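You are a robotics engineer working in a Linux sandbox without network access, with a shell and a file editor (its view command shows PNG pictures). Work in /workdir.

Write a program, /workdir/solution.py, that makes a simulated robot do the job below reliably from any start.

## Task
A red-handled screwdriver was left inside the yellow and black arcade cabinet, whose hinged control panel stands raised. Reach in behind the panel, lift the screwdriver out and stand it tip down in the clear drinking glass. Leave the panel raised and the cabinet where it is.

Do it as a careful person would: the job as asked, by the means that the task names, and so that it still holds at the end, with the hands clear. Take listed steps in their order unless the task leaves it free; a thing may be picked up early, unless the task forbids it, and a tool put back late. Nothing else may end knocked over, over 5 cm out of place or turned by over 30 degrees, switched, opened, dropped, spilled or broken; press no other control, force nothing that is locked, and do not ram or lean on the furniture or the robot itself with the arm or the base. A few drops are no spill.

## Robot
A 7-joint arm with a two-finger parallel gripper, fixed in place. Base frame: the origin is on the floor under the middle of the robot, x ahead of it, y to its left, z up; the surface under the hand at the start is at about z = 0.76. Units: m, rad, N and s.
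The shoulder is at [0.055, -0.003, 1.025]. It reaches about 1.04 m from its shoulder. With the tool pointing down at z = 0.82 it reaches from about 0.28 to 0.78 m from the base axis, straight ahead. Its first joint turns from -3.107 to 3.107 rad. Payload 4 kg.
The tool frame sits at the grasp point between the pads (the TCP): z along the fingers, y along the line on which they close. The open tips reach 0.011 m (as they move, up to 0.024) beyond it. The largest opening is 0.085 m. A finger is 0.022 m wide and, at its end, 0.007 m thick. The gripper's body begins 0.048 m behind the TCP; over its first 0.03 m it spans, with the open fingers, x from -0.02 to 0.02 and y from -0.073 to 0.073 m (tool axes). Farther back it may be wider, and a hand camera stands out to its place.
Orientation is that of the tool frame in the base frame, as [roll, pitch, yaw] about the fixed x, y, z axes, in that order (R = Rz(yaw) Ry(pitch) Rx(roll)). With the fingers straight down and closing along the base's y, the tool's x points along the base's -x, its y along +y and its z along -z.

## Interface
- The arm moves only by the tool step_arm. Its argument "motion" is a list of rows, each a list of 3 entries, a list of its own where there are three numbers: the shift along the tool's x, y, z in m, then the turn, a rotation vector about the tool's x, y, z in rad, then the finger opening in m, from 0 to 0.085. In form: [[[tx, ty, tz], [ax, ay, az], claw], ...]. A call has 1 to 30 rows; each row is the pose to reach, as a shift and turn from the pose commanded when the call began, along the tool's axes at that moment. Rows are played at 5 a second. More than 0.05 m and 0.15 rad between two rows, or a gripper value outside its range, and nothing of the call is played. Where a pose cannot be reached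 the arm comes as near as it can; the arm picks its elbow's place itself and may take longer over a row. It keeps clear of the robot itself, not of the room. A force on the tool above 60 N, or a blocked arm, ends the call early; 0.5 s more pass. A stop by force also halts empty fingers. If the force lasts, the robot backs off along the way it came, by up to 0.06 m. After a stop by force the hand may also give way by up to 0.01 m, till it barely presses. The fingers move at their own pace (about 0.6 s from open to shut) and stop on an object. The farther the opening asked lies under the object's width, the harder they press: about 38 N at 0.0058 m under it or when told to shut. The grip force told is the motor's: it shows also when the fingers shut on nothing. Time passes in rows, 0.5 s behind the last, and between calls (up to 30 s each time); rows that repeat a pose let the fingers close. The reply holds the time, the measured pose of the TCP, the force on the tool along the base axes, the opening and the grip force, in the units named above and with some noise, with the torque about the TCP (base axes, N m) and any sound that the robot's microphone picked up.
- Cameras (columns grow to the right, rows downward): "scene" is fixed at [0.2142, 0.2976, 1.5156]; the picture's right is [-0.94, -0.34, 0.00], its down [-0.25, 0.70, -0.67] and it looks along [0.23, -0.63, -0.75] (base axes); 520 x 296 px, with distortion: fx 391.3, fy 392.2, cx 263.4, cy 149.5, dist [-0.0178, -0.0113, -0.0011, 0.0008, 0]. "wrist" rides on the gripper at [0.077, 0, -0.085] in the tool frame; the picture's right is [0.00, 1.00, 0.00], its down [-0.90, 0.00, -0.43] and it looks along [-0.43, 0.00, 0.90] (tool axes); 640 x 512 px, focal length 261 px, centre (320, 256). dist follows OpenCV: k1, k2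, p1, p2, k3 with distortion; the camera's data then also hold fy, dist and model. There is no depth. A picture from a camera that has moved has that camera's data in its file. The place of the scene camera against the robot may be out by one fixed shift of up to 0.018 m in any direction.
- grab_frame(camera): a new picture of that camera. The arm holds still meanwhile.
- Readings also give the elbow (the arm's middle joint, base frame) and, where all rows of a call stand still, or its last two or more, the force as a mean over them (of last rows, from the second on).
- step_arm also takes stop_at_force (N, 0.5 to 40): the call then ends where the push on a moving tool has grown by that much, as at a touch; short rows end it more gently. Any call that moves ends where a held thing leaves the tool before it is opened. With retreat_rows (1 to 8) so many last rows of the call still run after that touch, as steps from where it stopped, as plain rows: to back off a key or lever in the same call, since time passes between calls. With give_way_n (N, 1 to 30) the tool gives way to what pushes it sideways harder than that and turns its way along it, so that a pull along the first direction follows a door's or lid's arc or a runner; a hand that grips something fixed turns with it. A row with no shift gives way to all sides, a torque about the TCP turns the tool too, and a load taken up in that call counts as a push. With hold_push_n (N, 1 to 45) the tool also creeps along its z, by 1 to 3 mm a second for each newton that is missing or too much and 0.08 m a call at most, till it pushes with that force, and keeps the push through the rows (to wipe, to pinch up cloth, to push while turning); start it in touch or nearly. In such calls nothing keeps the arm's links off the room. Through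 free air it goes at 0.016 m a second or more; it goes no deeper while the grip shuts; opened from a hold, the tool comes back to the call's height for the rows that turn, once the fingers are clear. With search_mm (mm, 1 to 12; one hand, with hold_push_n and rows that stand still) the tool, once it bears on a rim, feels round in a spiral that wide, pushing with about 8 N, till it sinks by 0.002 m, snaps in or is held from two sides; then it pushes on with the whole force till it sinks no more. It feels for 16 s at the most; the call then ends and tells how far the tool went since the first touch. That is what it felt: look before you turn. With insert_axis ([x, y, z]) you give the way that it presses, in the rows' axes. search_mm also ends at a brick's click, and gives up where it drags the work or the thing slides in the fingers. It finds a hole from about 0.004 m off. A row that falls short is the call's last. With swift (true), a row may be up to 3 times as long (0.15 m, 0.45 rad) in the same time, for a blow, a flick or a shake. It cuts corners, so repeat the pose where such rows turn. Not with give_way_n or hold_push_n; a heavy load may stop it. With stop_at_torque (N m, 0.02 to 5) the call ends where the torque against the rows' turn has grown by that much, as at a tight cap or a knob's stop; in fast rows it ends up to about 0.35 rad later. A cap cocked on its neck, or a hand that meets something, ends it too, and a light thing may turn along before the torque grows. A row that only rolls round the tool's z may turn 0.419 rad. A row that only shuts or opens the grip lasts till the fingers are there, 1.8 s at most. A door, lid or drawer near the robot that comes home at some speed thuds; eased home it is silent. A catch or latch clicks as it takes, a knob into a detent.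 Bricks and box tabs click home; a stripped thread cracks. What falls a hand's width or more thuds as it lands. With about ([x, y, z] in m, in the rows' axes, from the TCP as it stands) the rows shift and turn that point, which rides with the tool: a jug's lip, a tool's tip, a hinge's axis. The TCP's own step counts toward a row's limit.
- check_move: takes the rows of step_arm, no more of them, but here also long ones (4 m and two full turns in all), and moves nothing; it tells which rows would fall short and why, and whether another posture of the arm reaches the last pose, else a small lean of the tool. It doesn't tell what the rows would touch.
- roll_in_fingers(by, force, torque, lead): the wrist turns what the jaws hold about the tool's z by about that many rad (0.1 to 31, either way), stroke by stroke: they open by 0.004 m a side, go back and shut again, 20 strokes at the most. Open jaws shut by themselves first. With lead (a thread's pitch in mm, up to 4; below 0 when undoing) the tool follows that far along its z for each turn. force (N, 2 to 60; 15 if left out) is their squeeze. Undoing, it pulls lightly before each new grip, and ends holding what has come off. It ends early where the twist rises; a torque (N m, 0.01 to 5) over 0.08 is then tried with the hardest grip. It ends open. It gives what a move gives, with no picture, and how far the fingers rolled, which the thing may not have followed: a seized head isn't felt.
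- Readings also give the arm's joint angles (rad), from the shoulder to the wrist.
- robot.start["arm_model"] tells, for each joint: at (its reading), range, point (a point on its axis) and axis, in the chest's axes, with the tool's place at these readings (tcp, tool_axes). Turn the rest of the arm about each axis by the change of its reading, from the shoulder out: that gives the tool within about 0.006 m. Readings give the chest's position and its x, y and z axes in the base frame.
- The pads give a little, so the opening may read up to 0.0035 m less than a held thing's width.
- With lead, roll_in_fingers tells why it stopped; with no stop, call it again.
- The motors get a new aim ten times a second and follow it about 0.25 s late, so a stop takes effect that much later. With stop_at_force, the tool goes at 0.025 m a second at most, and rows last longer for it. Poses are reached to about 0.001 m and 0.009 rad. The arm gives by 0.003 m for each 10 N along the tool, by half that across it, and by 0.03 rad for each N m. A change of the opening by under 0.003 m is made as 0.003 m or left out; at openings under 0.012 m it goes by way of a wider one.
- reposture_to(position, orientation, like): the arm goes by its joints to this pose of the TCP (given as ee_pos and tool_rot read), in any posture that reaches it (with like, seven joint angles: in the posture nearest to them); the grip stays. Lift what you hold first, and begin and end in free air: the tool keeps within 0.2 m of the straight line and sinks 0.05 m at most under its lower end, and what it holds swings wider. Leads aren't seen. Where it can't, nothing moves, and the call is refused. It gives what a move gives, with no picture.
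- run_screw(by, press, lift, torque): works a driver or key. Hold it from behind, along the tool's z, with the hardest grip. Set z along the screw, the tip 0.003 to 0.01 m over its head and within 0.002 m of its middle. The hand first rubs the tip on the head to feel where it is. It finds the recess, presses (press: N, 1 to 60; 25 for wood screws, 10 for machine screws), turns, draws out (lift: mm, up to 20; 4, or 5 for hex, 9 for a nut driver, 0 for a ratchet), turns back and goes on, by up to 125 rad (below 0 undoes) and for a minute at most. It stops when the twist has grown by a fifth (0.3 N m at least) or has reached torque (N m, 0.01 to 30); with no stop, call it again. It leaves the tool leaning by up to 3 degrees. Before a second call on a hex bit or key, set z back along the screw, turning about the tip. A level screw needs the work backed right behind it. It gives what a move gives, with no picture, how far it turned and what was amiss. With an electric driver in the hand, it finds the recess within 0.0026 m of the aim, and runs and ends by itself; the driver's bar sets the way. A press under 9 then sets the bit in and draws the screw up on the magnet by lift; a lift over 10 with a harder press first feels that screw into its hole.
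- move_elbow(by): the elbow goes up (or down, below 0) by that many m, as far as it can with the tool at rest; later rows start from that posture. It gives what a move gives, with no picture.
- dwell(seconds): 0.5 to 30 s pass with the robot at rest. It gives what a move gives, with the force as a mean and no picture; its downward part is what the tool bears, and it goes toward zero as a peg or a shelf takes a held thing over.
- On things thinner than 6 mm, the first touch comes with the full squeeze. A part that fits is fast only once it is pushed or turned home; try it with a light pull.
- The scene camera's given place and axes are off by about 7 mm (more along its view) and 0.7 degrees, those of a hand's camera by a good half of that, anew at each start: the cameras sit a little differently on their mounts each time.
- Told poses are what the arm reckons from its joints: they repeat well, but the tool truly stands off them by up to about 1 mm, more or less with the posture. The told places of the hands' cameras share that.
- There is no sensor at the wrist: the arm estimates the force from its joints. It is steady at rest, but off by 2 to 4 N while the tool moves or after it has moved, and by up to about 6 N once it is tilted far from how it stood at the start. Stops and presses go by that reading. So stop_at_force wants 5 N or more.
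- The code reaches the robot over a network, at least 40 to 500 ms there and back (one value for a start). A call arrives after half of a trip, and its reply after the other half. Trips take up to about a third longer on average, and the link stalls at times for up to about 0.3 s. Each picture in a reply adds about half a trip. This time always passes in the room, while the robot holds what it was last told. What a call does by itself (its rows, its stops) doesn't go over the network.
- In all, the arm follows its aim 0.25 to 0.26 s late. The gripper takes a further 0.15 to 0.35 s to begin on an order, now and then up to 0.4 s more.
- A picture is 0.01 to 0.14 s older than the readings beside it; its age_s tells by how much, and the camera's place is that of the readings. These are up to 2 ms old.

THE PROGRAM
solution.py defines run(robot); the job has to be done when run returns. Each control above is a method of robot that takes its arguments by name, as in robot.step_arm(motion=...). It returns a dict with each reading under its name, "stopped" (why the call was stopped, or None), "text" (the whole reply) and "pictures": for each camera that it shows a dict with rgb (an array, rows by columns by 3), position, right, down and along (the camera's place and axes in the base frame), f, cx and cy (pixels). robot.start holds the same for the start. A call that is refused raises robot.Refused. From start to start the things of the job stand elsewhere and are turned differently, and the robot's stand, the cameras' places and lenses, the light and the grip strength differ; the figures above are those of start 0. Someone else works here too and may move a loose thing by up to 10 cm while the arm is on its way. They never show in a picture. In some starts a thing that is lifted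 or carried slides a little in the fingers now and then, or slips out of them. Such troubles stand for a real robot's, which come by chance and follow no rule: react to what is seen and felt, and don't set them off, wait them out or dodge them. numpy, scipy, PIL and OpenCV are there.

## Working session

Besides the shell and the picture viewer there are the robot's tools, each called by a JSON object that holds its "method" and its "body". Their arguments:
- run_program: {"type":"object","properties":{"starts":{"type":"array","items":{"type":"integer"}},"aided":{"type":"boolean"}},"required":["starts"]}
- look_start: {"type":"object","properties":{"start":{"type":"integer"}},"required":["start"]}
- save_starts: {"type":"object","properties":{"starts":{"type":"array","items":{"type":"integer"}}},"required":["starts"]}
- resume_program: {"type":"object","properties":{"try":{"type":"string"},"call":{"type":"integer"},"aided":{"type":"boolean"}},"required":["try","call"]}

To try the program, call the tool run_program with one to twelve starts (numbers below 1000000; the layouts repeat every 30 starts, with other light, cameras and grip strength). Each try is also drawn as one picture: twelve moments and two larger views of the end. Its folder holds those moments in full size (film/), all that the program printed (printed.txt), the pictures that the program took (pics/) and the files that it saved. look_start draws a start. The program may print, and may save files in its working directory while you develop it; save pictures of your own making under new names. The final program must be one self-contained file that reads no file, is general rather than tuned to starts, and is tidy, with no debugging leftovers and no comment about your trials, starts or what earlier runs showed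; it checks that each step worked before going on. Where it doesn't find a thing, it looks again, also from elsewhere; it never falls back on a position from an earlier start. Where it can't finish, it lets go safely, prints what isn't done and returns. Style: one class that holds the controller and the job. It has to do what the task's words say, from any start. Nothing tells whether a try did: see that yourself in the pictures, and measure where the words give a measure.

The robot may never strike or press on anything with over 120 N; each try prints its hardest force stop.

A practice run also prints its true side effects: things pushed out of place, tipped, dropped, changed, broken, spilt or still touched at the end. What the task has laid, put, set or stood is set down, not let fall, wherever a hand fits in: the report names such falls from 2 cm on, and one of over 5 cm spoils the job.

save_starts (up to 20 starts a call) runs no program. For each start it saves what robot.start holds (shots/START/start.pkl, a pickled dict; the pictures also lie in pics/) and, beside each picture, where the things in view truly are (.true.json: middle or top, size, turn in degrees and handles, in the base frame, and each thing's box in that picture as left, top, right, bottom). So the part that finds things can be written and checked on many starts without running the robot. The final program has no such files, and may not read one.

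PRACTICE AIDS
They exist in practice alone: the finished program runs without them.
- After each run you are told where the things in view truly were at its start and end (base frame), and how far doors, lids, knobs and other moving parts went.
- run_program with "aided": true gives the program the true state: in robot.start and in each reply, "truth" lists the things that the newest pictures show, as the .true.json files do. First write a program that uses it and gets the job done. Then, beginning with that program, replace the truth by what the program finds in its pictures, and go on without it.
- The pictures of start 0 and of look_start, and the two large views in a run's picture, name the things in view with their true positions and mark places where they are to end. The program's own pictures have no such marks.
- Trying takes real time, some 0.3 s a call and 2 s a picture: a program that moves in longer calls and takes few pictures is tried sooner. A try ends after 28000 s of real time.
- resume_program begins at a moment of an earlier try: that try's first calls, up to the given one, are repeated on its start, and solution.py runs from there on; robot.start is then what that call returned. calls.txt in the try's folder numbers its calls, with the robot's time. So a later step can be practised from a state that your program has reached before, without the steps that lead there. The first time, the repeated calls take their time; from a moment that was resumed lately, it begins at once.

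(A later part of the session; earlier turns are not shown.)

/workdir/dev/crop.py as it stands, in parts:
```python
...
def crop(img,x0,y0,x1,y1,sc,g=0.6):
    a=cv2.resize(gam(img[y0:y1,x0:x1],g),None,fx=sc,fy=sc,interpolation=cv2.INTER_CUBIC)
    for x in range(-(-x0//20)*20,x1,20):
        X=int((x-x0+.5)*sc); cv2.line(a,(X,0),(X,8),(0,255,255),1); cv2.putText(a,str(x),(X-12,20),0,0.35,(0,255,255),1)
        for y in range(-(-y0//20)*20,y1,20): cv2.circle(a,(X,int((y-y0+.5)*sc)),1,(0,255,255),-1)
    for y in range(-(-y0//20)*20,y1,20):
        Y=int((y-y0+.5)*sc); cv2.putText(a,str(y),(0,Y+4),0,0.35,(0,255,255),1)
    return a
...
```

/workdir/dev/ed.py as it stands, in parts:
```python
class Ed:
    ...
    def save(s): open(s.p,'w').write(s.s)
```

{"method": "run_program", "body": {"starts": [120,121,123,124,126,128,129,130,131,133]}}

```text
start 120: the program ran to its end; ended at 320 s after 103 calls; force stops 0; side effects: none; picture: runs/023_start120/film.png
truly, at the start (base frame, m): red nut driver middle [0.661, -0.236, 0.793], turned -90.0 degrees; beaker top [0.393, -0.07, 0.772], turned 62.0 degrees; microfibre cloth middle [0.352, -0.423, 0.763], its own corners [[0.188, -0.253, 0.763], [0.185, -0.577, 0.764], [0.508, -0.585, 0.765], [0.51, -0.262, 0.767]], 100% lying open; joystick middle [0.526, -0.255, 0.888], turned to -0.9 degrees (shut 0.0, open -12.0); arcade control panel middle [0.601, -0.301, 0.893], turned to 75.0 degrees (shut 0.0, open 75.0); rinsing glass middle [0.393, -0.07, 0.806], turned 62.0 degrees; start button middle [0.596, -0.276, 0.811], slid to -0.0 (shut 0.0, open 0.003); select button middle [0.625, -0.325, 0.811], slid to -0.0 (shut 0.0, open 0.003)
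truly, at the end (base frame, m): red nut driver middle [0.396, -0.077, 0.829], turned 28.0 degrees; joystick middle [0.526, -0.255, 0.888], turned to -0.9 degrees (shut 0.0, open -12.0); arcade control panel middle [0.601, -0.301, 0.893], turned to 75.0 degrees (shut 0.0, open 75.0); y button middle [0.609, -0.348, 0.914], slid to -0.0 (shut 0.0, open 0.003); x button middle [0.628, -0.381, 0.918], slid to -0.0 (shut 0.0, open 0.003); b button middle [0.616, -0.346, 0.876], slid to -0.0 (shut 0.0, open 0.003); a button middle [0.634, -0.379, 0.881], slid to -0.0 (shut 0.0, open 0.003); l button middle [0.648, -0.413, 0.91], slid to -0.0 (shut 0.0, open 0.003); arcade cabinet middle [0.709, -0.247, 0.959], turned -60.0 degrees; coin button middle [0.629, -0.08, 0.875], slid to -0.0 (shut 0.0, open 0.003); screen link lead middle [0.736, -0.036, 0.988]; rinsing glass middle [0.393, -0.07, 0.806], turned 62.0 degrees; microfibre cloth middle [0.352, -0.423, 0.763], its own corners [[0.188, -0.253, 0.763], [0.185, -0.577, 0.764], [0.508, -0.585, 0.765], [0.51, -0.262, 0.767]], 100% lying open; thin white cable middle [0.768, -0.021, 0.865]; speaker cord middle [0.844, -0.467, 1.056]; barrel plug middle [0.669, 0.017, 0.767], turned -139.0 degrees
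truly, parts that move: joystick turns from 0 (shut) to -12 (open) degrees: -0.9 at the start, -0.9 to -0.9 on the way, -0.9 at the end; arcade control panel turns from 0 (shut) to 75 (open) degrees: 75 at the start, 75 to 75 on the way, 75 at the end; start button slides from 0 (shut) to 3 (open) mm: -0 at the start, -0 to -0 on the way, -0 at the end; select button slides from 0 (shut) to 3 (open) mm: -0 at the start, -0 to -0 on the way, -0 at the end; coin button slides from 0 (shut) to 3 (open) mm: -0 at the start, -0 to -0 on the way, -0 at the end; y button slides from 0 (shut) to 3 (open) mm: -0 at the start, -0 to -0 on the way, -0 at the end; x button slides from 0 (shut) to 3 (open) mm: -0 at the start, -0 to -0 on the way, -0 at the end; b button slides from 0 (shut) to 3 (open) mm: -0 at the start, -0 to -0 on the way, -0 at the end
The screwdriver slipped out of the fingers.
The screwdriver slipped out of the fingers.
The screwdriver slipped out of the fingers.
The screwdriver stands tip down in the glass.
The cabinet stands in its place with the panel raised.

start 121: the program ran to its end; ended at 209 s after 69 calls; force stops 0; side effects: none; picture: runs/023_start121/film.png
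truly, at the start (base frame, m): red nut driver middle [0.661, -0.186, 0.793], turned -90.0 degrees; beaker top [0.419, -0.066, 0.772], turned 11.0 degrees; microfibre cloth middle [0.353, -0.373, 0.763], its own corners [[0.188, -0.203, 0.763], [0.185, -0.527, 0.764], [0.508, -0.535, 0.765], [0.51, -0.212, 0.767]], 100% lying open; joystick middle [0.526, -0.205, 0.888], turned to -0.9 degrees (shut 0.0, open -12.0); arcade control panel middle [0.601, -0.251, 0.893], turned to 75.0 degrees (shut 0.0, open 75.0); task lamp switch middle [0.496, -0.562, 0.788], slid to 0.0 (shut 0.0, open 0.007); start button middle [0.596, -0.226, 0.811], slid to -0.0 (shut 0.0, open 0.003); select button middle [0.625, -0.275, 0.811], slid to -0.0 (shut 0.0, open 0.003); rinsing glass middle [0.419, -0.066, 0.806], turned 11.0 degrees; usb extension cable middle [0.683, -0.477, 0.769], turned 149.0 degrees
truly, at the end (base frame, m): red nut driver middle [0.419, -0.073, 0.83], turned 69.0 degrees; beaker top [0.419, -0.066, 0.772], turned 11.0 degrees; joystick middle [0.526, -0.205, 0.888], turned to -0.9 degrees (shut 0.0, open -12.0); arcade control panel middle [0.601, -0.251, 0.893], turned to 75.0 degrees (shut 0.0, open 75.0); y button middle [0.609, -0.298, 0.914], slid to -0.0 (shut 0.0, open 0.003); x button middle [0.628, -0.331, 0.918], slid to -0.0 (shut 0.0, open 0.003); a button middle [0.634, -0.329, 0.881], slid to -0.0 (shut 0.0, open 0.003); l button middle [0.648, -0.363, 0.91], slid to -0.0 (shut 0.0, open 0.003); arcade cabinet middle [0.709, -0.197, 0.959], turned -60.0 degrees; coin button middle [0.629, -0.03, 0.875], slid to -0.0 (shut 0.0, open 0.003); rinsing glass middle [0.419, -0.066, 0.806], turned 11.0 degrees; screen link lead middle [0.736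, 0.014, 0.988]; microfibre cloth middle [0.353, -0.373, 0.763], its own corners [[0.188, -0.203, 0.763], [0.185, -0.527, 0.764], [0.508, -0.535, 0.765], [0.51, -0.212, 0.767]], 100% lying open; thin white cable middle [0.768, 0.029, 0.865]; speaker cord middle [0.844, -0.417, 1.056]; barrel plug middle [0.669, 0.067, 0.767], turned -139.0 degrees
truly, parts that move: joystick turns from 0 (shut) to -12 (open) degrees: -0.9 at the start, -0.9 to -0.9 on the way, -0.9 at the end; arcade control panel turns from 0 (shut) to 75 (open) degrees: 75 at the start, 75 to 75 on the way, 75 at the end; task lamp switch slides from 0 (shut) to 7 (open) mm: 0 at the start, 0 to 0 on the way, 0 at the end; start button slides from 0 (shut) to 3 (open) mm: -0 at the start, -0 to -0 on the way, -0 at the end; select button slides from 0 (shut) to 3 (open) mm: -0 at the start, -0 to -0 on the way, -0 at the end; coin button slides from 0 (shut) to 3 (open) mm: -0 at the start, -0 to -0 on the way, -0 at the end; y button slides from 0 (shut) to 3 (open) mm: -0 at the start, -0 to -0 on the way, -0 at the end; x button slides from 0 (shut) to 3 (open) mm: -0 at the start, -0 to -0 on the way, -0 at the end
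The screwdriver stands tip down in the glass.
The cabinet stands in its place with the panel raised.

start 123: the program ran to its end; ended at 241 s after 68 calls; force stops 0; side effects: none; picture: runs/023_start123/film.png
truly, at the start (base frame, m): red nut driver middle [0.661, -0.236, 0.793], turned -90.0 degrees; coin button middle [0.629, -0.08, 0.875], slid to -0.0 (shut 0.0, open 0.003); circuit board middle [0.609, 0.048, 0.769], turned -38.0 degrees; blue nippers middle [0.582, 0.108, 0.767], turned -129.0 degrees; thin white cable middle [0.768, -0.021, 0.865]; nippers handle middle [0.553, 0.117, 0.767], turned to -0.0 degrees (shut 0.0, open 14.0); video plug middle [0.641, 0.075, 0.768], turned -38.0 degrees; board power plug middle [0.652, 0.06, 0.767], turned -38.0 degrees; barrel plug middle [0.669, 0.017, 0.767], turned -139.0 degrees; board power lead middle [0.68, 0.104, 0.777]; inline power switch middle [0.671, 0.12, 0.777], slid to 0.0 (shut 0.0, open 0.006); inline switch box middle [0.675, 0.121, 0.768], turned 23.0 degrees; joystick middle [0.526, -0.255, 0.888], turned to -0.9 degrees (shut 0.0, open -12.0); arcade cabinet middle [0.709, -0.247, 0.959], turned -60.0 degrees; adapter cord middle [0.767, 0.093, 0.767]; white jack plug middle [0.761, 0.108, 0.768], turned 171.0 degrees
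truly, at the end (base frame, m): red nut driver middle [0.358, -0.177, 0.829], turned 36.0 degrees; joystick middle [0.526, -0.255, 0.888], turned to -0.9 degrees (shut 0.0, open -12.0); arcade control panel middle [0.601, -0.301, 0.893], turned to 75.0 degrees (shut 0.0, open 75.0); y button middle [0.61, -0.348, 0.914], slid to -0.0 (shut 0.0, open 0.003); x button middle [0.628, -0.381, 0.918], slid to -0.0 (shut 0.0, open 0.003); a button middle [0.634, -0.379, 0.881], slid to -0.0 (shut 0.0, open 0.003); l button middle [0.648, -0.413, 0.91], slid to -0.0 (shut 0.0, open 0.003); arcade cabinet middle [0.709, -0.247, 0.959], turned -60.0 degrees; rinsing glass middle [0.357, -0.17, 0.806], turned 117.0 degrees; microfibre cloth middle [0.353, -0.423, 0.763], its own corners [[0.188, -0.253, 0.763], [0.185, -0.577, 0.764], [0.508, -0.585, 0.765], [0.51, -0.262, 0.767]], 100% lying open; thin white cable middle [0.768, -0.021, 0.865]; barrel plug middle [0.669, 0.017, 0.767], turned -139.0 degrees; circuit board middle [0.609, 0.048, 0.769], turned -38.0 degrees; usb extension cable middle [0.683, -0.527, 0.769], turned 149.0 degrees
truly, parts that move: coin button slides from 0 (shut) to 3 (open) mm: -0 at the start, -0 to -0 on the way, -0 at the end; nippers handle turns from 0 (shut) to 14 (open) degrees: -0 at the start, -0 to -0 on the way, -0 at the end; inline power switch slides from 0 (shut) to 6 (open) mm: 0 at the start, 0 to 0 on the way, 0 at the end; joystick turns from 0 (shut) to -12 (open) degrees: -0.9 at the start, -0.9 to -0.9 on the way, -0.9 at the end; arcade control panel turns from 0 (shut) to 75 (open) degrees: 75 at the start, 75 to 75 on the way, 75 at the end; y button slides from 0 (shut) to 3 (open) mm: -0 at the start, -0 to -0 on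 the way, -0 at the end; x button slides from 0 (shut) to 3 (open) mm: -0 at the start, -0 to -0 on the way, -0 at the end; b button slides from 0 (shut) to 3 (open) mm: -0 at the start, -0 to -0 on the way, -0 at the end
The screwdriver stands tip down in the glass.
The cabinet stands in its place with the panel raised.

start 124: the program ran to its end; ended at 211 s after 69 calls; force stops 0; side effects: none; picture: runs/023_start124/film.png
truly, at the start (base frame, m): red nut driver middle [0.661, -0.236, 0.793], turned -90.0 degrees; beaker top [0.392, -0.098, 0.772], turned 27.0 degrees; joystick middle [0.526, -0.255, 0.888], turned to -0.9 degrees (shut 0.0, open -12.0); coin button middle [0.629, -0.08, 0.875], slid to -0.0 (shut 0.0, open 0.003); rinsing glass middle [0.392, -0.098, 0.806], turned 27.0 degrees; arcade control panel middle [0.601, -0.301, 0.893], turned to 75.0 degrees (shut 0.0, open 75.0); y button middle [0.609, -0.348, 0.914], slid to -0.0 (shut 0.0, open 0.003); screen link lead middle [0.736, -0.036, 0.988]; b button middle [0.616, -0.346, 0.876], slid to -0.0 (shut 0.0, open 0.003); arcade cabinet middle [0.709, -0.247, 0.959], turned -60.0 degrees; x button middle [0.628, -0.381, 0.918], slid to -0.0 (shut 0.0, open 0.003); a button middle [0.634, -0.379, 0.881], slid to -0.0 (shut 0.0, open 0.003); circuit board middle [0.609, 0.048, 0.769], turned -38.0 degrees; l button middle [0.648, -0.413, 0.91], slid to -0.0 (shut 0.0, open 0.003); blue nippers middle [0.582, 0.108, 0.767], turned -129.0 degrees; nippers handle middle [0.553, 0.117, 0.767], turned to -0.0 degrees (shut 0.0, open 14.0)
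truly, at the end (base frame, m): red nut driver middle [0.394, -0.105, 0.829], turned 80.0 degrees; joystick middle [0.526, -0.255, 0.888], turned to -0.9 degrees (shut 0.0, open -12.0); arcade control panel middle [0.601, -0.301, 0.893], turned to 75.0 degrees (shut 0.0, open 75.0); y button middle [0.609, -0.348, 0.914], slid to -0.0 (shut 0.0, open 0.003); x button middle [0.628, -0.381, 0.918], slid to -0.0 (shut 0.0, open 0.003); a button middle [0.634, -0.379, 0.881], slid to -0.0 (shut 0.0, open 0.003); l button middle [0.648, -0.413, 0.91], slid to -0.0 (shut 0.0, open 0.003); arcade cabinet middle [0.709, -0.247, 0.959], turned -60.0 degrees; coin button middle [0.629, -0.08, 0.875], slid to -0.0 (shut 0.0, open 0.003); screen link lead middle [0.736, -0.036, 0.988]; rinsing glass middle [0.392, -0.098, 0.806], turned 27.0 degrees; microfibre cloth middle [0.352, -0.423, 0.763], its own corners [[0.188, -0.253, 0.763], [0.185, -0.577, 0.764], [0.508, -0.585, 0.765], [0.51, -0.262, 0.767]], 100% lying open; thin white cable middle [0.768, -0.021, 0.865]; speaker cord middle [0.844, -0.467, 1.056]; barrel plug middle [0.669, 0.017, 0.767], turned -139.0 degrees; circuit board middle [0.609, 0.048, 0.769], turned -38.0 degrees
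truly, parts that move: joystick turns from 0 (shut) to -12 (open) degrees: -0.9 at the start, -0.9 to -0.9 on the way, -0.9 at the end; coin button slides from 0 (shut) to 3 (open) mm: -0 at the start, -0 to -0 on the way, -0 at the end; arcade control panel turns from 0 (shut) to 75 (open) degrees: 75 at the start, 75 to 75 on the way, 75 at the end; y button slides from 0 (shut) to 3 (open) mm: -0 at the start, -0 to -0 on the way, -0 at the end; b button slides from 0 (shut) to 3 (open) mm: -0 at the start, -0 to -0 on the way, -0 at the end; x button slides from 0 (shut) to 3 (open) mm: -0 at the start, -0 to -0 on the way, -0 at the end; a button slides from 0 (shut) to 3 (open) mm: -0 at the start, -0 to -0 on the way, -0 at the end; l button slides from 0 (shut) to 3 (open) mm: -0 at the start, -0 to -0 on the way, -0 at the end
The screwdriver stands tip down in the glass.
The cabinet stands in its place with the panel raised.

start 126: the program ran to its end; ended at 318 s after 112 calls; force stops 0; side effects: none; picture: runs/023_start126/film.png
truly, at the start (base frame, m): red nut driver middle [0.661, -0.236, 0.793], turned -90.0 degrees; beaker top [0.39, -0.091, 0.772], turned -117.0 degrees; microfibre cloth middle [0.352, -0.423, 0.763], its own corners [[0.188, -0.253, 0.763], [0.185, -0.577, 0.764], [0.508, -0.585, 0.765], [0.51, -0.262, 0.767]], 100% lying open; joystick middle [0.526, -0.255, 0.888], turned to -0.9 degrees (shut 0.0, open -12.0); arcade control panel middle [0.601, -0.301, 0.893], turned to 75.0 degrees (shut 0.0, open 75.0); rinsing glass middle [0.39, -0.091, 0.806], turned -117.0 degrees
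truly, at the end (base frame, m): red nut driver middle [0.388, -0.084, 0.83], turned -146.0 degrees; joystick middle [0.526, -0.255, 0.888], turned to -0.9 degrees (shut 0.0, open -12.0); arcade control panel middle [0.601, -0.301, 0.893], turned to 75.0 degrees (shut 0.0, open 75.0); y button middle [0.609, -0.348, 0.914], slid to -0.0 (shut 0.0, open 0.003); x button middle [0.628, -0.381, 0.918], slid to -0.0 (shut 0.0, open 0.003); b button middle [0.616, -0.346, 0.876], slid to -0.0 (shut 0.0, open 0.003); a button middle [0.634, -0.379, 0.881], slid to -0.0 (shut 0.0, open 0.003); l button middle [0.648, -0.413, 0.91], slid to -0.0 (shut 0.0, open 0.003); arcade cabinet middle [0.709, -0.247, 0.959], turned -60.0 degrees; coin button middle [0.629, -0.08, 0.875], slid to -0.0 (shut 0.0, open 0.003); screen link lead middle [0.736, -0.036, 0.988]; rinsing glass middle [0.39, -0.091, 0.806], turned -117.0 degrees; microfibre cloth middle [0.352, -0.423, 0.763], its own corners [[0.188, -0.253, 0.763], [0.185, -0.577, 0.764], [0.508, -0.585, 0.765], [0.51, -0.262, 0.767]], 100% lying open; thin white cable middle [0.768, -0.021, 0.865]; speaker cord middle [0.844, -0.467, 1.056]; barrel plug middle [0.669, 0.017, 0.767], turned -139.0 degrees
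truly, parts that move: joystick turns from 0 (shut) to -12 (open) degrees: -0.9 at the start, -0.9 to -0.9 on the way, -0.9 at the end; arcade control panel turns from 0 (shut) to 75 (open) degrees: 75 at the start, 75 to 75 on the way, 75 at the end; start button slides from 0 (shut) to 3 (open) mm: -0 at the start, -0 to -0 on the way, -0 at the end; select button slides from 0 (shut) to 3 (open) mm: -0 at the start, -0 to -0 on the way, -0 at the end; coin button slides from 0 (shut) to 3 (open) mm: -0 at the start, -0 to -0 on the way, -0 at the end; y button slides from 0 (shut) to 3 (open) mm: -0 at the start, -0 to -0 on the way, -0 at the end; x button slides from 0 (shut) to 3 (open) mm: -0 at the start, -0 to -0 on the way, -0 at the end; b button slides from 0 (shut) to 3 (open) mm: -0 at the start, -0 to -0 on the way, -0 at the end
The screwdriver slipped out of the fingers.
The screwdriver slipped out of the fingers.
The screwdriver slipped out of the fingers.
The screwdriver stands tip down in the glass.
The cabinet stands in its place with the panel raised.

start 128: the program ran to its end; ended at 219 s after 68 calls; force stops 0; side effects: none; picture: runs/023_start128/film.png
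truly, at the start (base frame, m): red nut driver middle [0.711, -0.186, 0.793], turned -90.0 degrees; microfibre cloth middle [0.403, -0.373, 0.763], its own corners [[0.238, -0.203, 0.763], [0.235, -0.527, 0.764], [0.558, -0.535, 0.765], [0.56, -0.213, 0.767]], 100% lying open; joystick middle [0.576, -0.205, 0.888], turned to -0.9 degrees (shut 0.0, open -12.0); arcade control panel middle [0.651, -0.251, 0.893], turned to 75.0 degrees (shut 0.0, open 75.0); b button middle [0.666, -0.296, 0.876], slid to -0.0 (shut 0.0, open 0.003); rinsing glass middle [0.435, -0.146, 0.806], turned 19.0 degrees; a button middle [0.684, -0.329, 0.881], slid to -0.0 (shut 0.0, open 0.003); task lamp switch middle [0.546, -0.562, 0.788], slid to 0.0 (shut 0.0, open 0.007); r button middle [0.704, -0.362, 0.872], slid to -0.0 (shut 0.0, open 0.003); start button middle [0.646, -0.226, 0.811], slid to -0.0 (shut 0.0, open 0.003); select button middle [0.675, -0.276, 0.811], slid to -0.0 (shut 0.0, open 0.003); usb extension cable middle [0.733, -0.477, 0.769], turned 149.0 degrees; arcade cabinet middle [0.759, -0.197, 0.959], turned -60.0 degrees; coin button middle [0.679, -0.03, 0.875], slid to -0.0 (shut 0.0, open 0.003)
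truly, at the end (base frame, m): red nut driver middle [0.436, -0.153, 0.83], turned 13.0 degrees; beaker top [0.435, -0.146, 0.772], turned 19.0 degrees; joystick middle [0.576, -0.205, 0.888], turned to -0.9 degrees (shut 0.0, open -12.0); arcade control panel middle [0.651, -0.251, 0.893], turned to 75.0 degrees (shut 0.0, open 75.0); y button middle [0.659, -0.298, 0.914], slid to -0.0 (shut 0.0, open 0.003); x button middle [0.678, -0.331, 0.918], slid to -0.0 (shut 0.0, open 0.003); a button middle [0.684, -0.329, 0.881], slid to -0.0 (shut 0.0, open 0.003); l button middle [0.698, -0.363, 0.91], slid to -0.0 (shut 0.0, open 0.003); arcade cabinet middle [0.759, -0.197, 0.959], turned -60.0 degrees; coin button middle [0.679, -0.03, 0.875], slid to -0.0 (shut 0.0, open 0.003); rinsing glass middle [0.435, -0.146, 0.806], turned 19.0 degrees; screen link lead middle [0.786, 0.014, 0.988]; microfibre cloth middle [0.403, -0.373, 0.763], its own corners [[0.238, -0.203, 0.763], [0.235, -0.527, 0.764], [0.558, -0.535, 0.765], [0.56, -0.213, 0.767]], 100% lying open; thin white cable middle [0.818, 0.029, 0.865]; speaker cord middle [0.894, -0.417, 1.056]; barrel plug middle [0.719, 0.067, 0.767], turned -139.0 degrees
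truly, parts that move: joystick turns from 0 (shut) to -12 (open) degrees: -0.9 at the start, -0.9 to -0.9 on the way, -0.9 at the end; arcade control panel turns from 0 (shut) to 75 (open) degrees: 75 at the start, 75 to 75 on the way, 75 at the end; b button slides from 0 (shut) to 3 (open) mm: -0 at the start, -0 to -0 on the way, -0 at the end; a button slides from 0 (shut) to 3 (open) mm: -0 at the start, -0 to -0 on the way, -0 at the end; task lamp switch slides from 0 (shut) to 7 (open) mm: 0 at the start, 0 to 0 on the way, 0 at the end; r button slides from 0 (shut) to 3 (open) mm: -0 at the start, -0 to -0 on the way, -0 at the end; start button slides from 0 (shut) to 3 (open) mm: -0 at the start, -0 to -0 on the way, -0 at the end; select button slides from 0 (shut) to 3 (open) mm: -0 at the start, -0 to -0 on the way, -0 at the end
The screwdriver stands tip down in the glass.
The cabinet stands in its place with the panel raised.

start 129: the program ran to its end; ended at 417 s after 140 calls; force stops 0; side effects: none; picture: runs/023_start129/film.png
truly, at the start (base frame, m): red nut driver middle [0.661, -0.286, 0.793], turned -90.0 degrees; coin button middle [0.629, -0.13, 0.875], slid to -0.0 (shut 0.0, open 0.003); screen link lead middle [0.736, -0.086, 0.988]; circuit board middle [0.609, -0.002, 0.769], turned -38.0 degrees; blue nippers middle [0.582, 0.058, 0.767], turned -129.0 degrees; nippers handle middle [0.553, 0.067, 0.767], turned to -0.0 degrees (shut 0.0, open 14.0); video plug middle [0.641, 0.025, 0.768], turned -38.0 degrees; board power plug middle [0.652, 0.009, 0.767], turned -38.0 degrees; barrel plug middle [0.669, -0.033, 0.767], turned -139.0 degrees; thin white cable middle [0.768, -0.071, 0.865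]; board power lead middle [0.68, 0.054, 0.777]; inline power switch middle [0.671, 0.07, 0.777], slid to 0.0 (shut 0.0, open 0.006); inline switch box middle [0.675, 0.071, 0.768], turned 23.0 degrees; joystick middle [0.526, -0.305, 0.888], turned to -0.9 degrees (shut 0.0, open -12.0); arcade cabinet middle [0.709, -0.297, 0.959], turned -60.0 degrees; adapter cord middle [0.767, 0.043, 0.767]
truly, at the end (base frame, m): red nut driver middle [0.288, -0.254, 0.829], turned 96.0 degrees; joystick middle [0.526, -0.305, 0.888], turned to -0.9 degrees (shut 0.0, open -12.0); arcade control panel middle [0.601, -0.351, 0.893], turned to 75.0 degrees (shut 0.0, open 75.0); y button middle [0.609, -0.398, 0.914], slid to -0.0 (shut 0.0, open 0.003); x button middle [0.628, -0.431, 0.918], slid to -0.0 (shut 0.0, open 0.003); b button middle [0.616, -0.396, 0.876], slid to -0.0 (shut 0.0, open 0.003); a button middle [0.634, -0.429, 0.881], slid to -0.0 (shut 0.0, open 0.003); arcade cabinet middle [0.709, -0.297, 0.959], turned -60.0 degrees; l button middle [0.648, -0.463, 0.91], slid to -0.0 (shut 0.0, open 0.003); start button middle [0.596, -0.326, 0.811], slid to -0.0 (shut 0.0, open 0.003); select button middle [0.625, -0.375, 0.811], slid to -0.0 (shut 0.0, open 0.003); rinsing glass middle [0.289, -0.247, 0.806], turned 3.0 degrees; microfibre cloth middle [0.352, -0.473, 0.763], its own corners [[0.187, -0.303, 0.763], [0.185, -0.627, 0.764], [0.508, -0.635, 0.765], [0.51, -0.312, 0.767]], 100% lying open; barrel plug middle [0.669, -0.033, 0.767], turned -139.0 degrees; circuit board middle [0.609, -0.002, 0.769], turned -38.0 degrees; usb extension cable middle [0.683, -0.577, 0.769], turned 149.0 degrees
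truly, parts that move: coin button slides from 0 (shut) to 3 (open) mm: -0 at the start, -0 to -0 on the way, -0 at the end; nippers handle turns from 0 (shut) to 14 (open) degrees: -0 at the start, -0 to -0 on the way, -0 at the end; inline power switch slides from 0 (shut) to 6 (open) mm: 0 at the start, 0 to 0 on the way, 0 at the end; joystick turns from 0 (shut) to -12 (open) degrees: -0.9 at the start, -0.9 to -0.9 on the way, -0.9 at the end; arcade control panel turns from 0 (shut) to 75 (open) degrees: 75 at the start, 75 to 75 on the way, 75 at the end; y button slides from 0 (shut) to 3 (open) mm: -0 at the start, -0 to -0 on the way, -0 at the end; start button slides from 0 (shut) to 3 (open) mm: -0 at the start, -0 to -0 on the way, -0 at the end; b button slides from 0 (shut) to 3 (open) mm: -0 at the start, -0 to -0 on the way, -0 at the end
The screwdriver slipped out of the fingers.
The screwdriver slipped out of the fingers.
The screwdriver slipped out of the fingers.
The screwdriver slipped out of the fingers.
The screwdriver slipped out of the fingers.
The screwdriver stands tip down in the glass.
The cabinet stands in its place with the panel raised.

start 130: the program ran to its end; ended at 232 s after 70 calls; force stops 0; side effects: none; picture: runs/023_start130/film.png
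truly, at the start (base frame, m): red nut driver middle [0.661, -0.186, 0.793], turned -90.0 degrees; nippers handle middle [0.553, 0.167, 0.767], turned to -0.0 degrees (shut 0.0, open 14.0); coin button middle [0.629, -0.03, 0.875], slid to -0.0 (shut 0.0, open 0.003); blue nippers middle [0.582, 0.158, 0.767], turned -129.0 degrees; circuit board middle [0.609, 0.098, 0.769], turned -38.0 degrees; video plug middle [0.641, 0.125, 0.768], turned -38.0 degrees; board power plug middle [0.652, 0.109, 0.767], turned -38.0 degrees; board power lead middle [0.68, 0.154, 0.777]; inline switch box middle [0.675, 0.171, 0.768], turned 23.0 degrees; barrel plug middle [0.669, 0.067, 0.767], turned -139.0 degrees; braided jack plug middle [0.7, 0.229, 0.77], turned 70.0 degrees; thin white cable middle [0.768, 0.029, 0.865]; rinsing glass middle [0.387, -0.025, 0.806], turned 42.0 degrees; arcade power cord middle [0.742, 0.229, 0.777]; board supply cord middle [0.672, 0.329, 0.774]; blue-tied video cable middle [0.75, 0.228, 0.776], turned 176.0 degrees
truly, at the end (base frame, m): red nut driver middle [0.39, -0.032, 0.829], turned 67.0 degrees; joystick middle [0.526, -0.205, 0.888], turned to -0.9 degrees (shut 0.0, open -12.0); arcade control panel middle [0.601, -0.251, 0.893], turned to 75.0 degrees (shut 0.0, open 75.0); y button middle [0.609, -0.298, 0.914], slid to -0.0 (shut 0.0, open 0.003); x button middle [0.628, -0.331, 0.918], slid to -0.0 (shut 0.0, open 0.003); b button middle [0.616, -0.296, 0.876], slid to -0.0 (shut 0.0, open 0.003); a button middle [0.634, -0.329, 0.881], slid to -0.0 (shut 0.0, open 0.003); l button middle [0.648, -0.363, 0.91], slid to -0.0 (shut 0.0, open 0.003); arcade cabinet middle [0.709, -0.197, 0.959], turned -60.0 degrees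; rinsing glass middle [0.387, -0.025, 0.806], turned 42.0 degrees; microfibre cloth middle [0.353, -0.373, 0.763], its own corners [[0.188, -0.203, 0.763], [0.185, -0.527, 0.764], [0.508, -0.535, 0.765], [0.51, -0.212, 0.767]], 100% lying open; barrel plug middle [0.669, 0.067, 0.767], turned -139.0 degrees; circuit board middle [0.609, 0.098, 0.769], turned -38.0 degrees; usb extension cable middle [0.683, -0.477, 0.769], turned 149.0 degrees
truly, parts that move: nippers handle turns from 0 (shut) to 14 (open) degrees: -0 at the start, -0 to -0 on the way, -0 at the end; coin button slides from 0 (shut) to 3 (open) mm: -0 at the start, -0 to -0 on the way, -0 at the end; joystick turns from 0 (shut) to -12 (open) degrees: -0.9 at the start, -0.9 to -0.9 on the way, -0.9 at the end; arcade control panel turns from 0 (shut) to 75 (open) degrees: 75 at the start, 75 to 75 on the way, 75 at the end; y button slides from 0 (shut) to 3 (open) mm: -0 at the start, -0 to -0 on the way, -0 at the end; b button slides from 0 (shut) to 3 (open) mm: -0 at the start, -0 to -0 on the way, -0 at the end; x button slides from 0 (shut) to 3 (open) mm: -0 at the start, -0 to -0 on the way, -0 at the end; a button slides from 0 (shut) to 3 (open) mm: -0 at the start, -0 to -0 on the way, -0 at the end
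The screwdriver stands tip down in the glass.
The cabinet stands in its place with the panel raised.

start 131: the program ran to its end; ended at 210 s after 71 calls; force stops 0; side effects: none; picture: runs/023_start131/film.png
truly, at the start (base frame, m): red nut driver middle [0.661, -0.336, 0.793], turned -90.0 degrees; beaker top [0.276, -0.178, 0.772], turned -1.0 degrees; nippers handle middle [0.553, 0.017, 0.767], turned to -0.0 degrees (shut 0.0, open 14.0); blue nippers middle [0.582, 0.008, 0.767], turned -129.0 degrees; circuit board middle [0.609, -0.052, 0.769], turned -38.0 degrees; screen link lead middle [0.736, -0.136, 0.988]; board supply cord middle [0.672, 0.179, 0.774]; video plug middle [0.641, -0.025, 0.768], turned -38.0 degrees; coin button middle [0.629, -0.18, 0.875], slid to -0.0 (shut 0.0, open 0.003); inline switch box middle [0.675, 0.021, 0.768], turned 23.0 degrees; board power lead middle [0.68, 0.004, 0.777]; board power plug middle [0.652, -0.041, 0.767], turned -38.0 degrees; rinsing glass middle [0.276, -0.178, 0.806], turned -1.0 degrees
truly, at the end (base frame, m): red nut driver middle [0.275, -0.185, 0.829], turned -4.0 degrees; beaker top [0.276, -0.178, 0.772], turned -1.0 degrees; joystick middle [0.526, -0.355, 0.888], turned to -0.9 degrees (shut 0.0, open -12.0); arcade control panel middle [0.601, -0.401, 0.893], turned to 75.0 degrees (shut 0.0, open 75.0); y button middle [0.609, -0.448, 0.914], slid to -0.0 (shut 0.0, open 0.003); x button middle [0.628, -0.481, 0.918], slid to -0.0 (shut 0.0, open 0.003); a button middle [0.634, -0.479, 0.881], slid to -0.0 (shut 0.0, open 0.003); arcade cabinet middle [0.709, -0.347, 0.959], turned -60.0 degrees; l button middle [0.648, -0.513, 0.91], slid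 to -0.0 (shut 0.0, open 0.003); microfibre cloth middle [0.352, -0.523, 0.763], its own corners [[0.187, -0.353, 0.763], [0.185, -0.677, 0.764], [0.508, -0.685, 0.765], [0.51, -0.362, 0.767]], 100% lying open; rinsing glass middle [0.276, -0.178, 0.806], turned -1.0 degrees; barrel plug middle [0.669, -0.083, 0.767], turned -139.0 degrees; circuit board middle [0.609, -0.052, 0.769], turned -38.0 degrees; usb extension cable middle [0.683, -0.627, 0.769], turned 149.0 degrees; board power plug middle [0.652, -0.041, 0.767], turned -38.0 degrees
truly, parts that move: nippers handle turns from 0 (shut) to 14 (open) degrees: -0 at the start, -0 to -0 on the way, -0 at the end; coin button slides from 0 (shut) to 3 (open) mm: -0 at the start, -0 to -0 on the way, -0 at the end; joystick turns from 0 (shut) to -12 (open) degrees: -0.9 at the start, -0.9 to -0.9 on the way, -0.9 at the end; arcade control panel turns from 0 (shut) to 75 (open) degrees: 75 at the start, 75 to 75 on the way, 75 at the end; y button slides from 0 (shut) to 3 (open) mm: -0 at the start, -0 to -0 on the way, -0 at the end; b button slides from 0 (shut) to 3 (open) mm: -0 at the start, -0 to -0 on the way, -0 at the end; x button slides from 0 (shut) to 3 (open) mm: -0 at the start, -0 to -0 on the way, -0 at the end; a button slides from 0 (shut) to 3 (open) mm: -0 at the start, -0 to -0 on the way, -0 at the end
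The screwdriver stands tip down in the glass.
The cabinet stands in its place with the panel raised.

start 133: the program ran to its end; ended at 279 s after 96 calls; force stops 0; side effects: none; picture: runs/023_start133/film.png
truly, at the start (base frame, m): red nut driver middle [0.661, -0.236, 0.793], turned -90.0 degrees; coin button middle [0.629, -0.08, 0.875], slid to -0.0 (shut 0.0, open 0.003); joystick middle [0.526, -0.255, 0.888], turned to -0.9 degrees (shut 0.0, open -12.0); circuit board middle [0.609, 0.048, 0.769], turned -38.0 degrees; rinsing glass middle [0.384, -0.173, 0.806], turned -59.0 degrees; blue nippers middle [0.582, 0.108, 0.767], turned -129.0 degrees; nippers handle middle [0.553, 0.117, 0.767], turned to -0.0 degrees (shut 0.0, open 14.0); video plug middle [0.641, 0.075, 0.768], turned -38.0 degrees; barrel plug middle [0.669, 0.017, 0.767], turned -139.0 degrees; board power plug middle [0.652, 0.059, 0.767], turned -38.0 degrees; thin white cable middle [0.768, -0.021, 0.865]; arcade control panel middle [0.601, -0.301, 0.893], turned to 75.0 degrees (shut 0.0, open 75.0); board power lead middle [0.68, 0.104, 0.777]; arcade cabinet middle [0.709, -0.247, 0.959], turned -60.0 degrees; y button middle [0.609, -0.348, 0.914], slid to -0.0 (shut 0.0, open 0.003); b button middle [0.616, -0.346, 0.876], slid to -0.0 (shut 0.0, open 0.003)
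truly, at the end (base frame, m): red nut driver middle [0.385, -0.18, 0.83], turned -5.0 degrees; joystick middle [0.526, -0.255, 0.888], turned to -0.9 degrees (shut 0.0, open -12.0); arcade control panel middle [0.601, -0.301, 0.893], turned to 75.0 degrees (shut 0.0, open 75.0); y button middle [0.609, -0.348, 0.914], slid to -0.0 (shut 0.0, open 0.003); x button middle [0.628, -0.381, 0.918], slid to -0.0 (shut 0.0, open 0.003); b button middle [0.616, -0.346, 0.876], slid to -0.0 (shut 0.0, open 0.003); a button middle [0.634, -0.379, 0.881], slid to -0.0 (shut 0.0, open 0.003); l button middle [0.648, -0.413, 0.91], slid to -0.0 (shut 0.0, open 0.003); arcade cabinet middle [0.709, -0.247, 0.959], turned -60.0 degrees; rinsing glass middle [0.384, -0.173, 0.806], turned -59.0 degrees; microfibre cloth middle [0.352, -0.423, 0.763], its own corners [[0.188, -0.253, 0.763], [0.185, -0.577, 0.764], [0.508, -0.585, 0.765], [0.51, -0.262, 0.767]], 100% lying open; barrel plug middle [0.669, 0.017, 0.767], turned -139.0 degrees; circuit board middle [0.609, 0.048, 0.769], turned -38.0 degrees; usb extension cable middle [0.683, -0.527, 0.769], turned 149.0 degrees
truly, parts that move: coin button slides from 0 (shut) to 3 (open) mm: -0 at the start, -0 to -0 on the way, -0 at the end; joystick turns from 0 (shut) to -12 (open) degrees: -0.9 at the start, -0.9 to -0.9 on the way, -0.9 at the end; nippers handle turns from 0 (shut) to 14 (open) degrees: -0 at the start, -0 to -0 on the way, -0 at the end; arcade control panel turns from 0 (shut) to 75 (open) degrees: 75 at the start, 75 to 75 on the way, 75 at the end; y button slides from 0 (shut) to 3 (open) mm: -0 at the start, -0 to -0 on the way, -0 at the end; b button slides from 0 (shut) to 3 (open) mm: -0 at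 the start, -0 to -0 on the way, -0 at the end; x button slides from 0 (shut) to 3 (open) mm: -0 at the start, -0 to -0 on the way, -0 at the end; a button slides from 0 (shut) to 3 (open) mm: -0 at the start, -0 to -0 on the way, -0 at the end
The screwdriver slipped out of the fingers.
The screwdriver slipped out of the fingers.
The screwdriver stands tip down in the glass.
The cabinet stands in its place with the panel raised.
```

View /workdir/runs/023_start129/film.png

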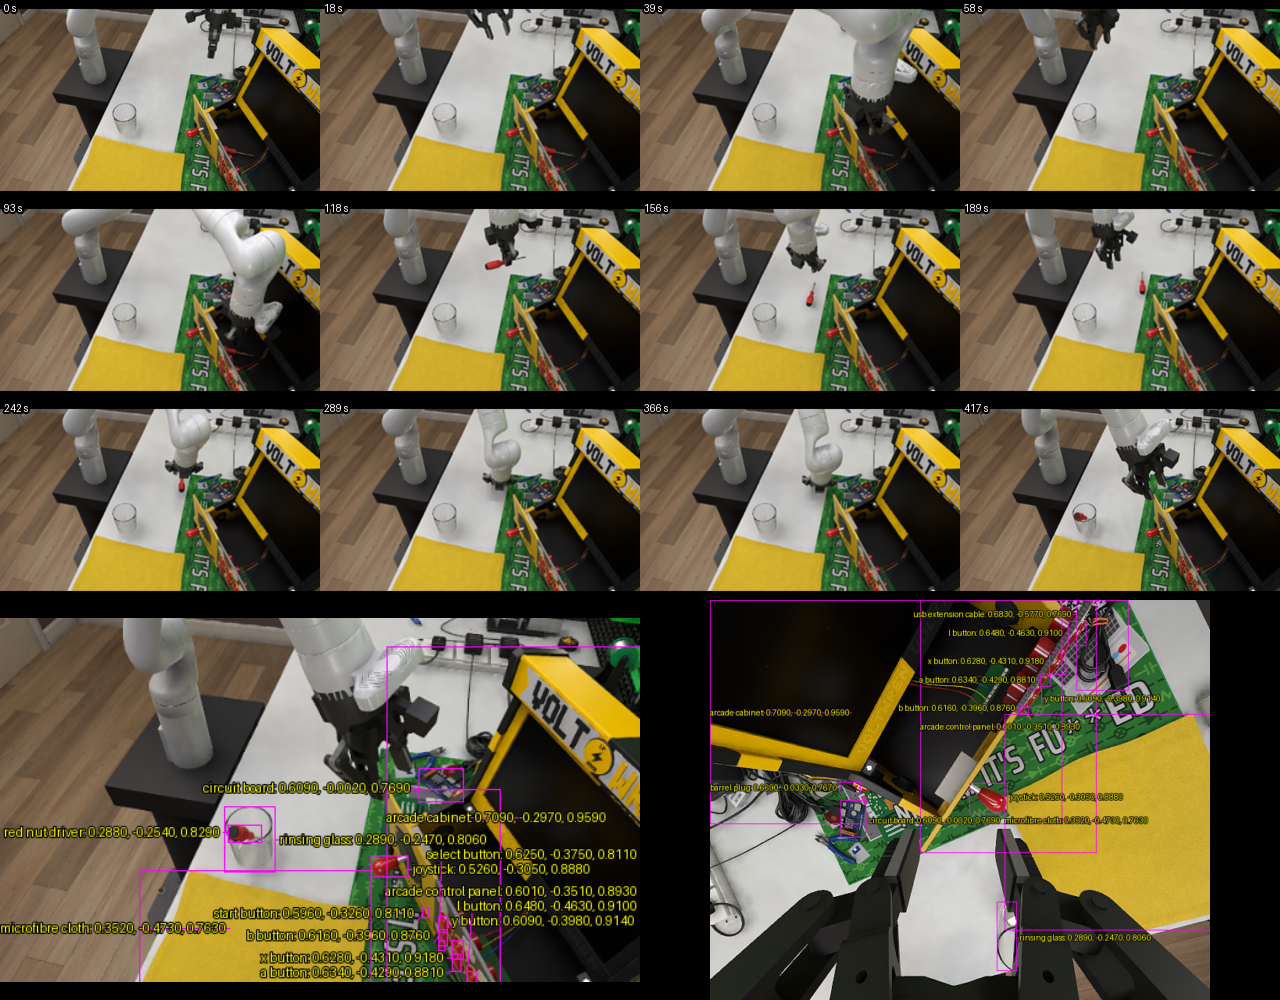

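```bash
cd /workdir && ls runs/023_start129 runs/023_start129/film; ls runs/023_start129/pics | grep png | tail -8; python -c "
from PIL import Image; import glob
for f in sorted(glob.glob('runs/023_start129/film/*'))[-3:]: print(f, Image.open(f).size)"
```

```text
runs/023_start129:
calls.txt
film
film.png
pics
printed.txt
solution.py

runs/023_start129/film:
00_0s.png
01_18s.png
02_39s.png
03_58s.png
04_93s.png
05_118s.png
06_156s.png
07_189s.png
08_242s.png
09_289s.png
10_366s.png
11_417s.png
132_wrist.png
139_wrist.png
148_wrist.png
154_wrist.png
163_wrist.png
165_wrist.png
173_wrist.png
175_wrist.png
runs/023_start129/film/09_289s.png (640, 400)
runs/023_start129/film/10_366s.png (640, 400)
runs/023_start129/film/11_417s.png (640, 400)
```

```bash
cd /workdir && cat > dev/ends.py <<'E'
import sys,glob,json,numpy as np
from PIL import Image,ImageDraw
ds=sorted(glob.glob('runs/%s_start*'%sys.argv[1])); n=len(ds); W=Image.new('RGB',(250*5,250*((n+4)//5)))
for i,d in enumerate(ds):
    im=Image.open(sorted(glob.glob(d+'/pics/*wrist.png'))[-2]).convert('RGB').crop((250,105,390,245)).resize((250,250),Image.LANCZOS)
    ImageDraw.Draw(im).text((4,4),d.split('start')[1],fill=(0,0,255)); W.paste(im,(250*(i%5),250*(i//5)))
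W.save('dev/m.png')
E
python dev/ends.py 023
```

```text
(no output)
```

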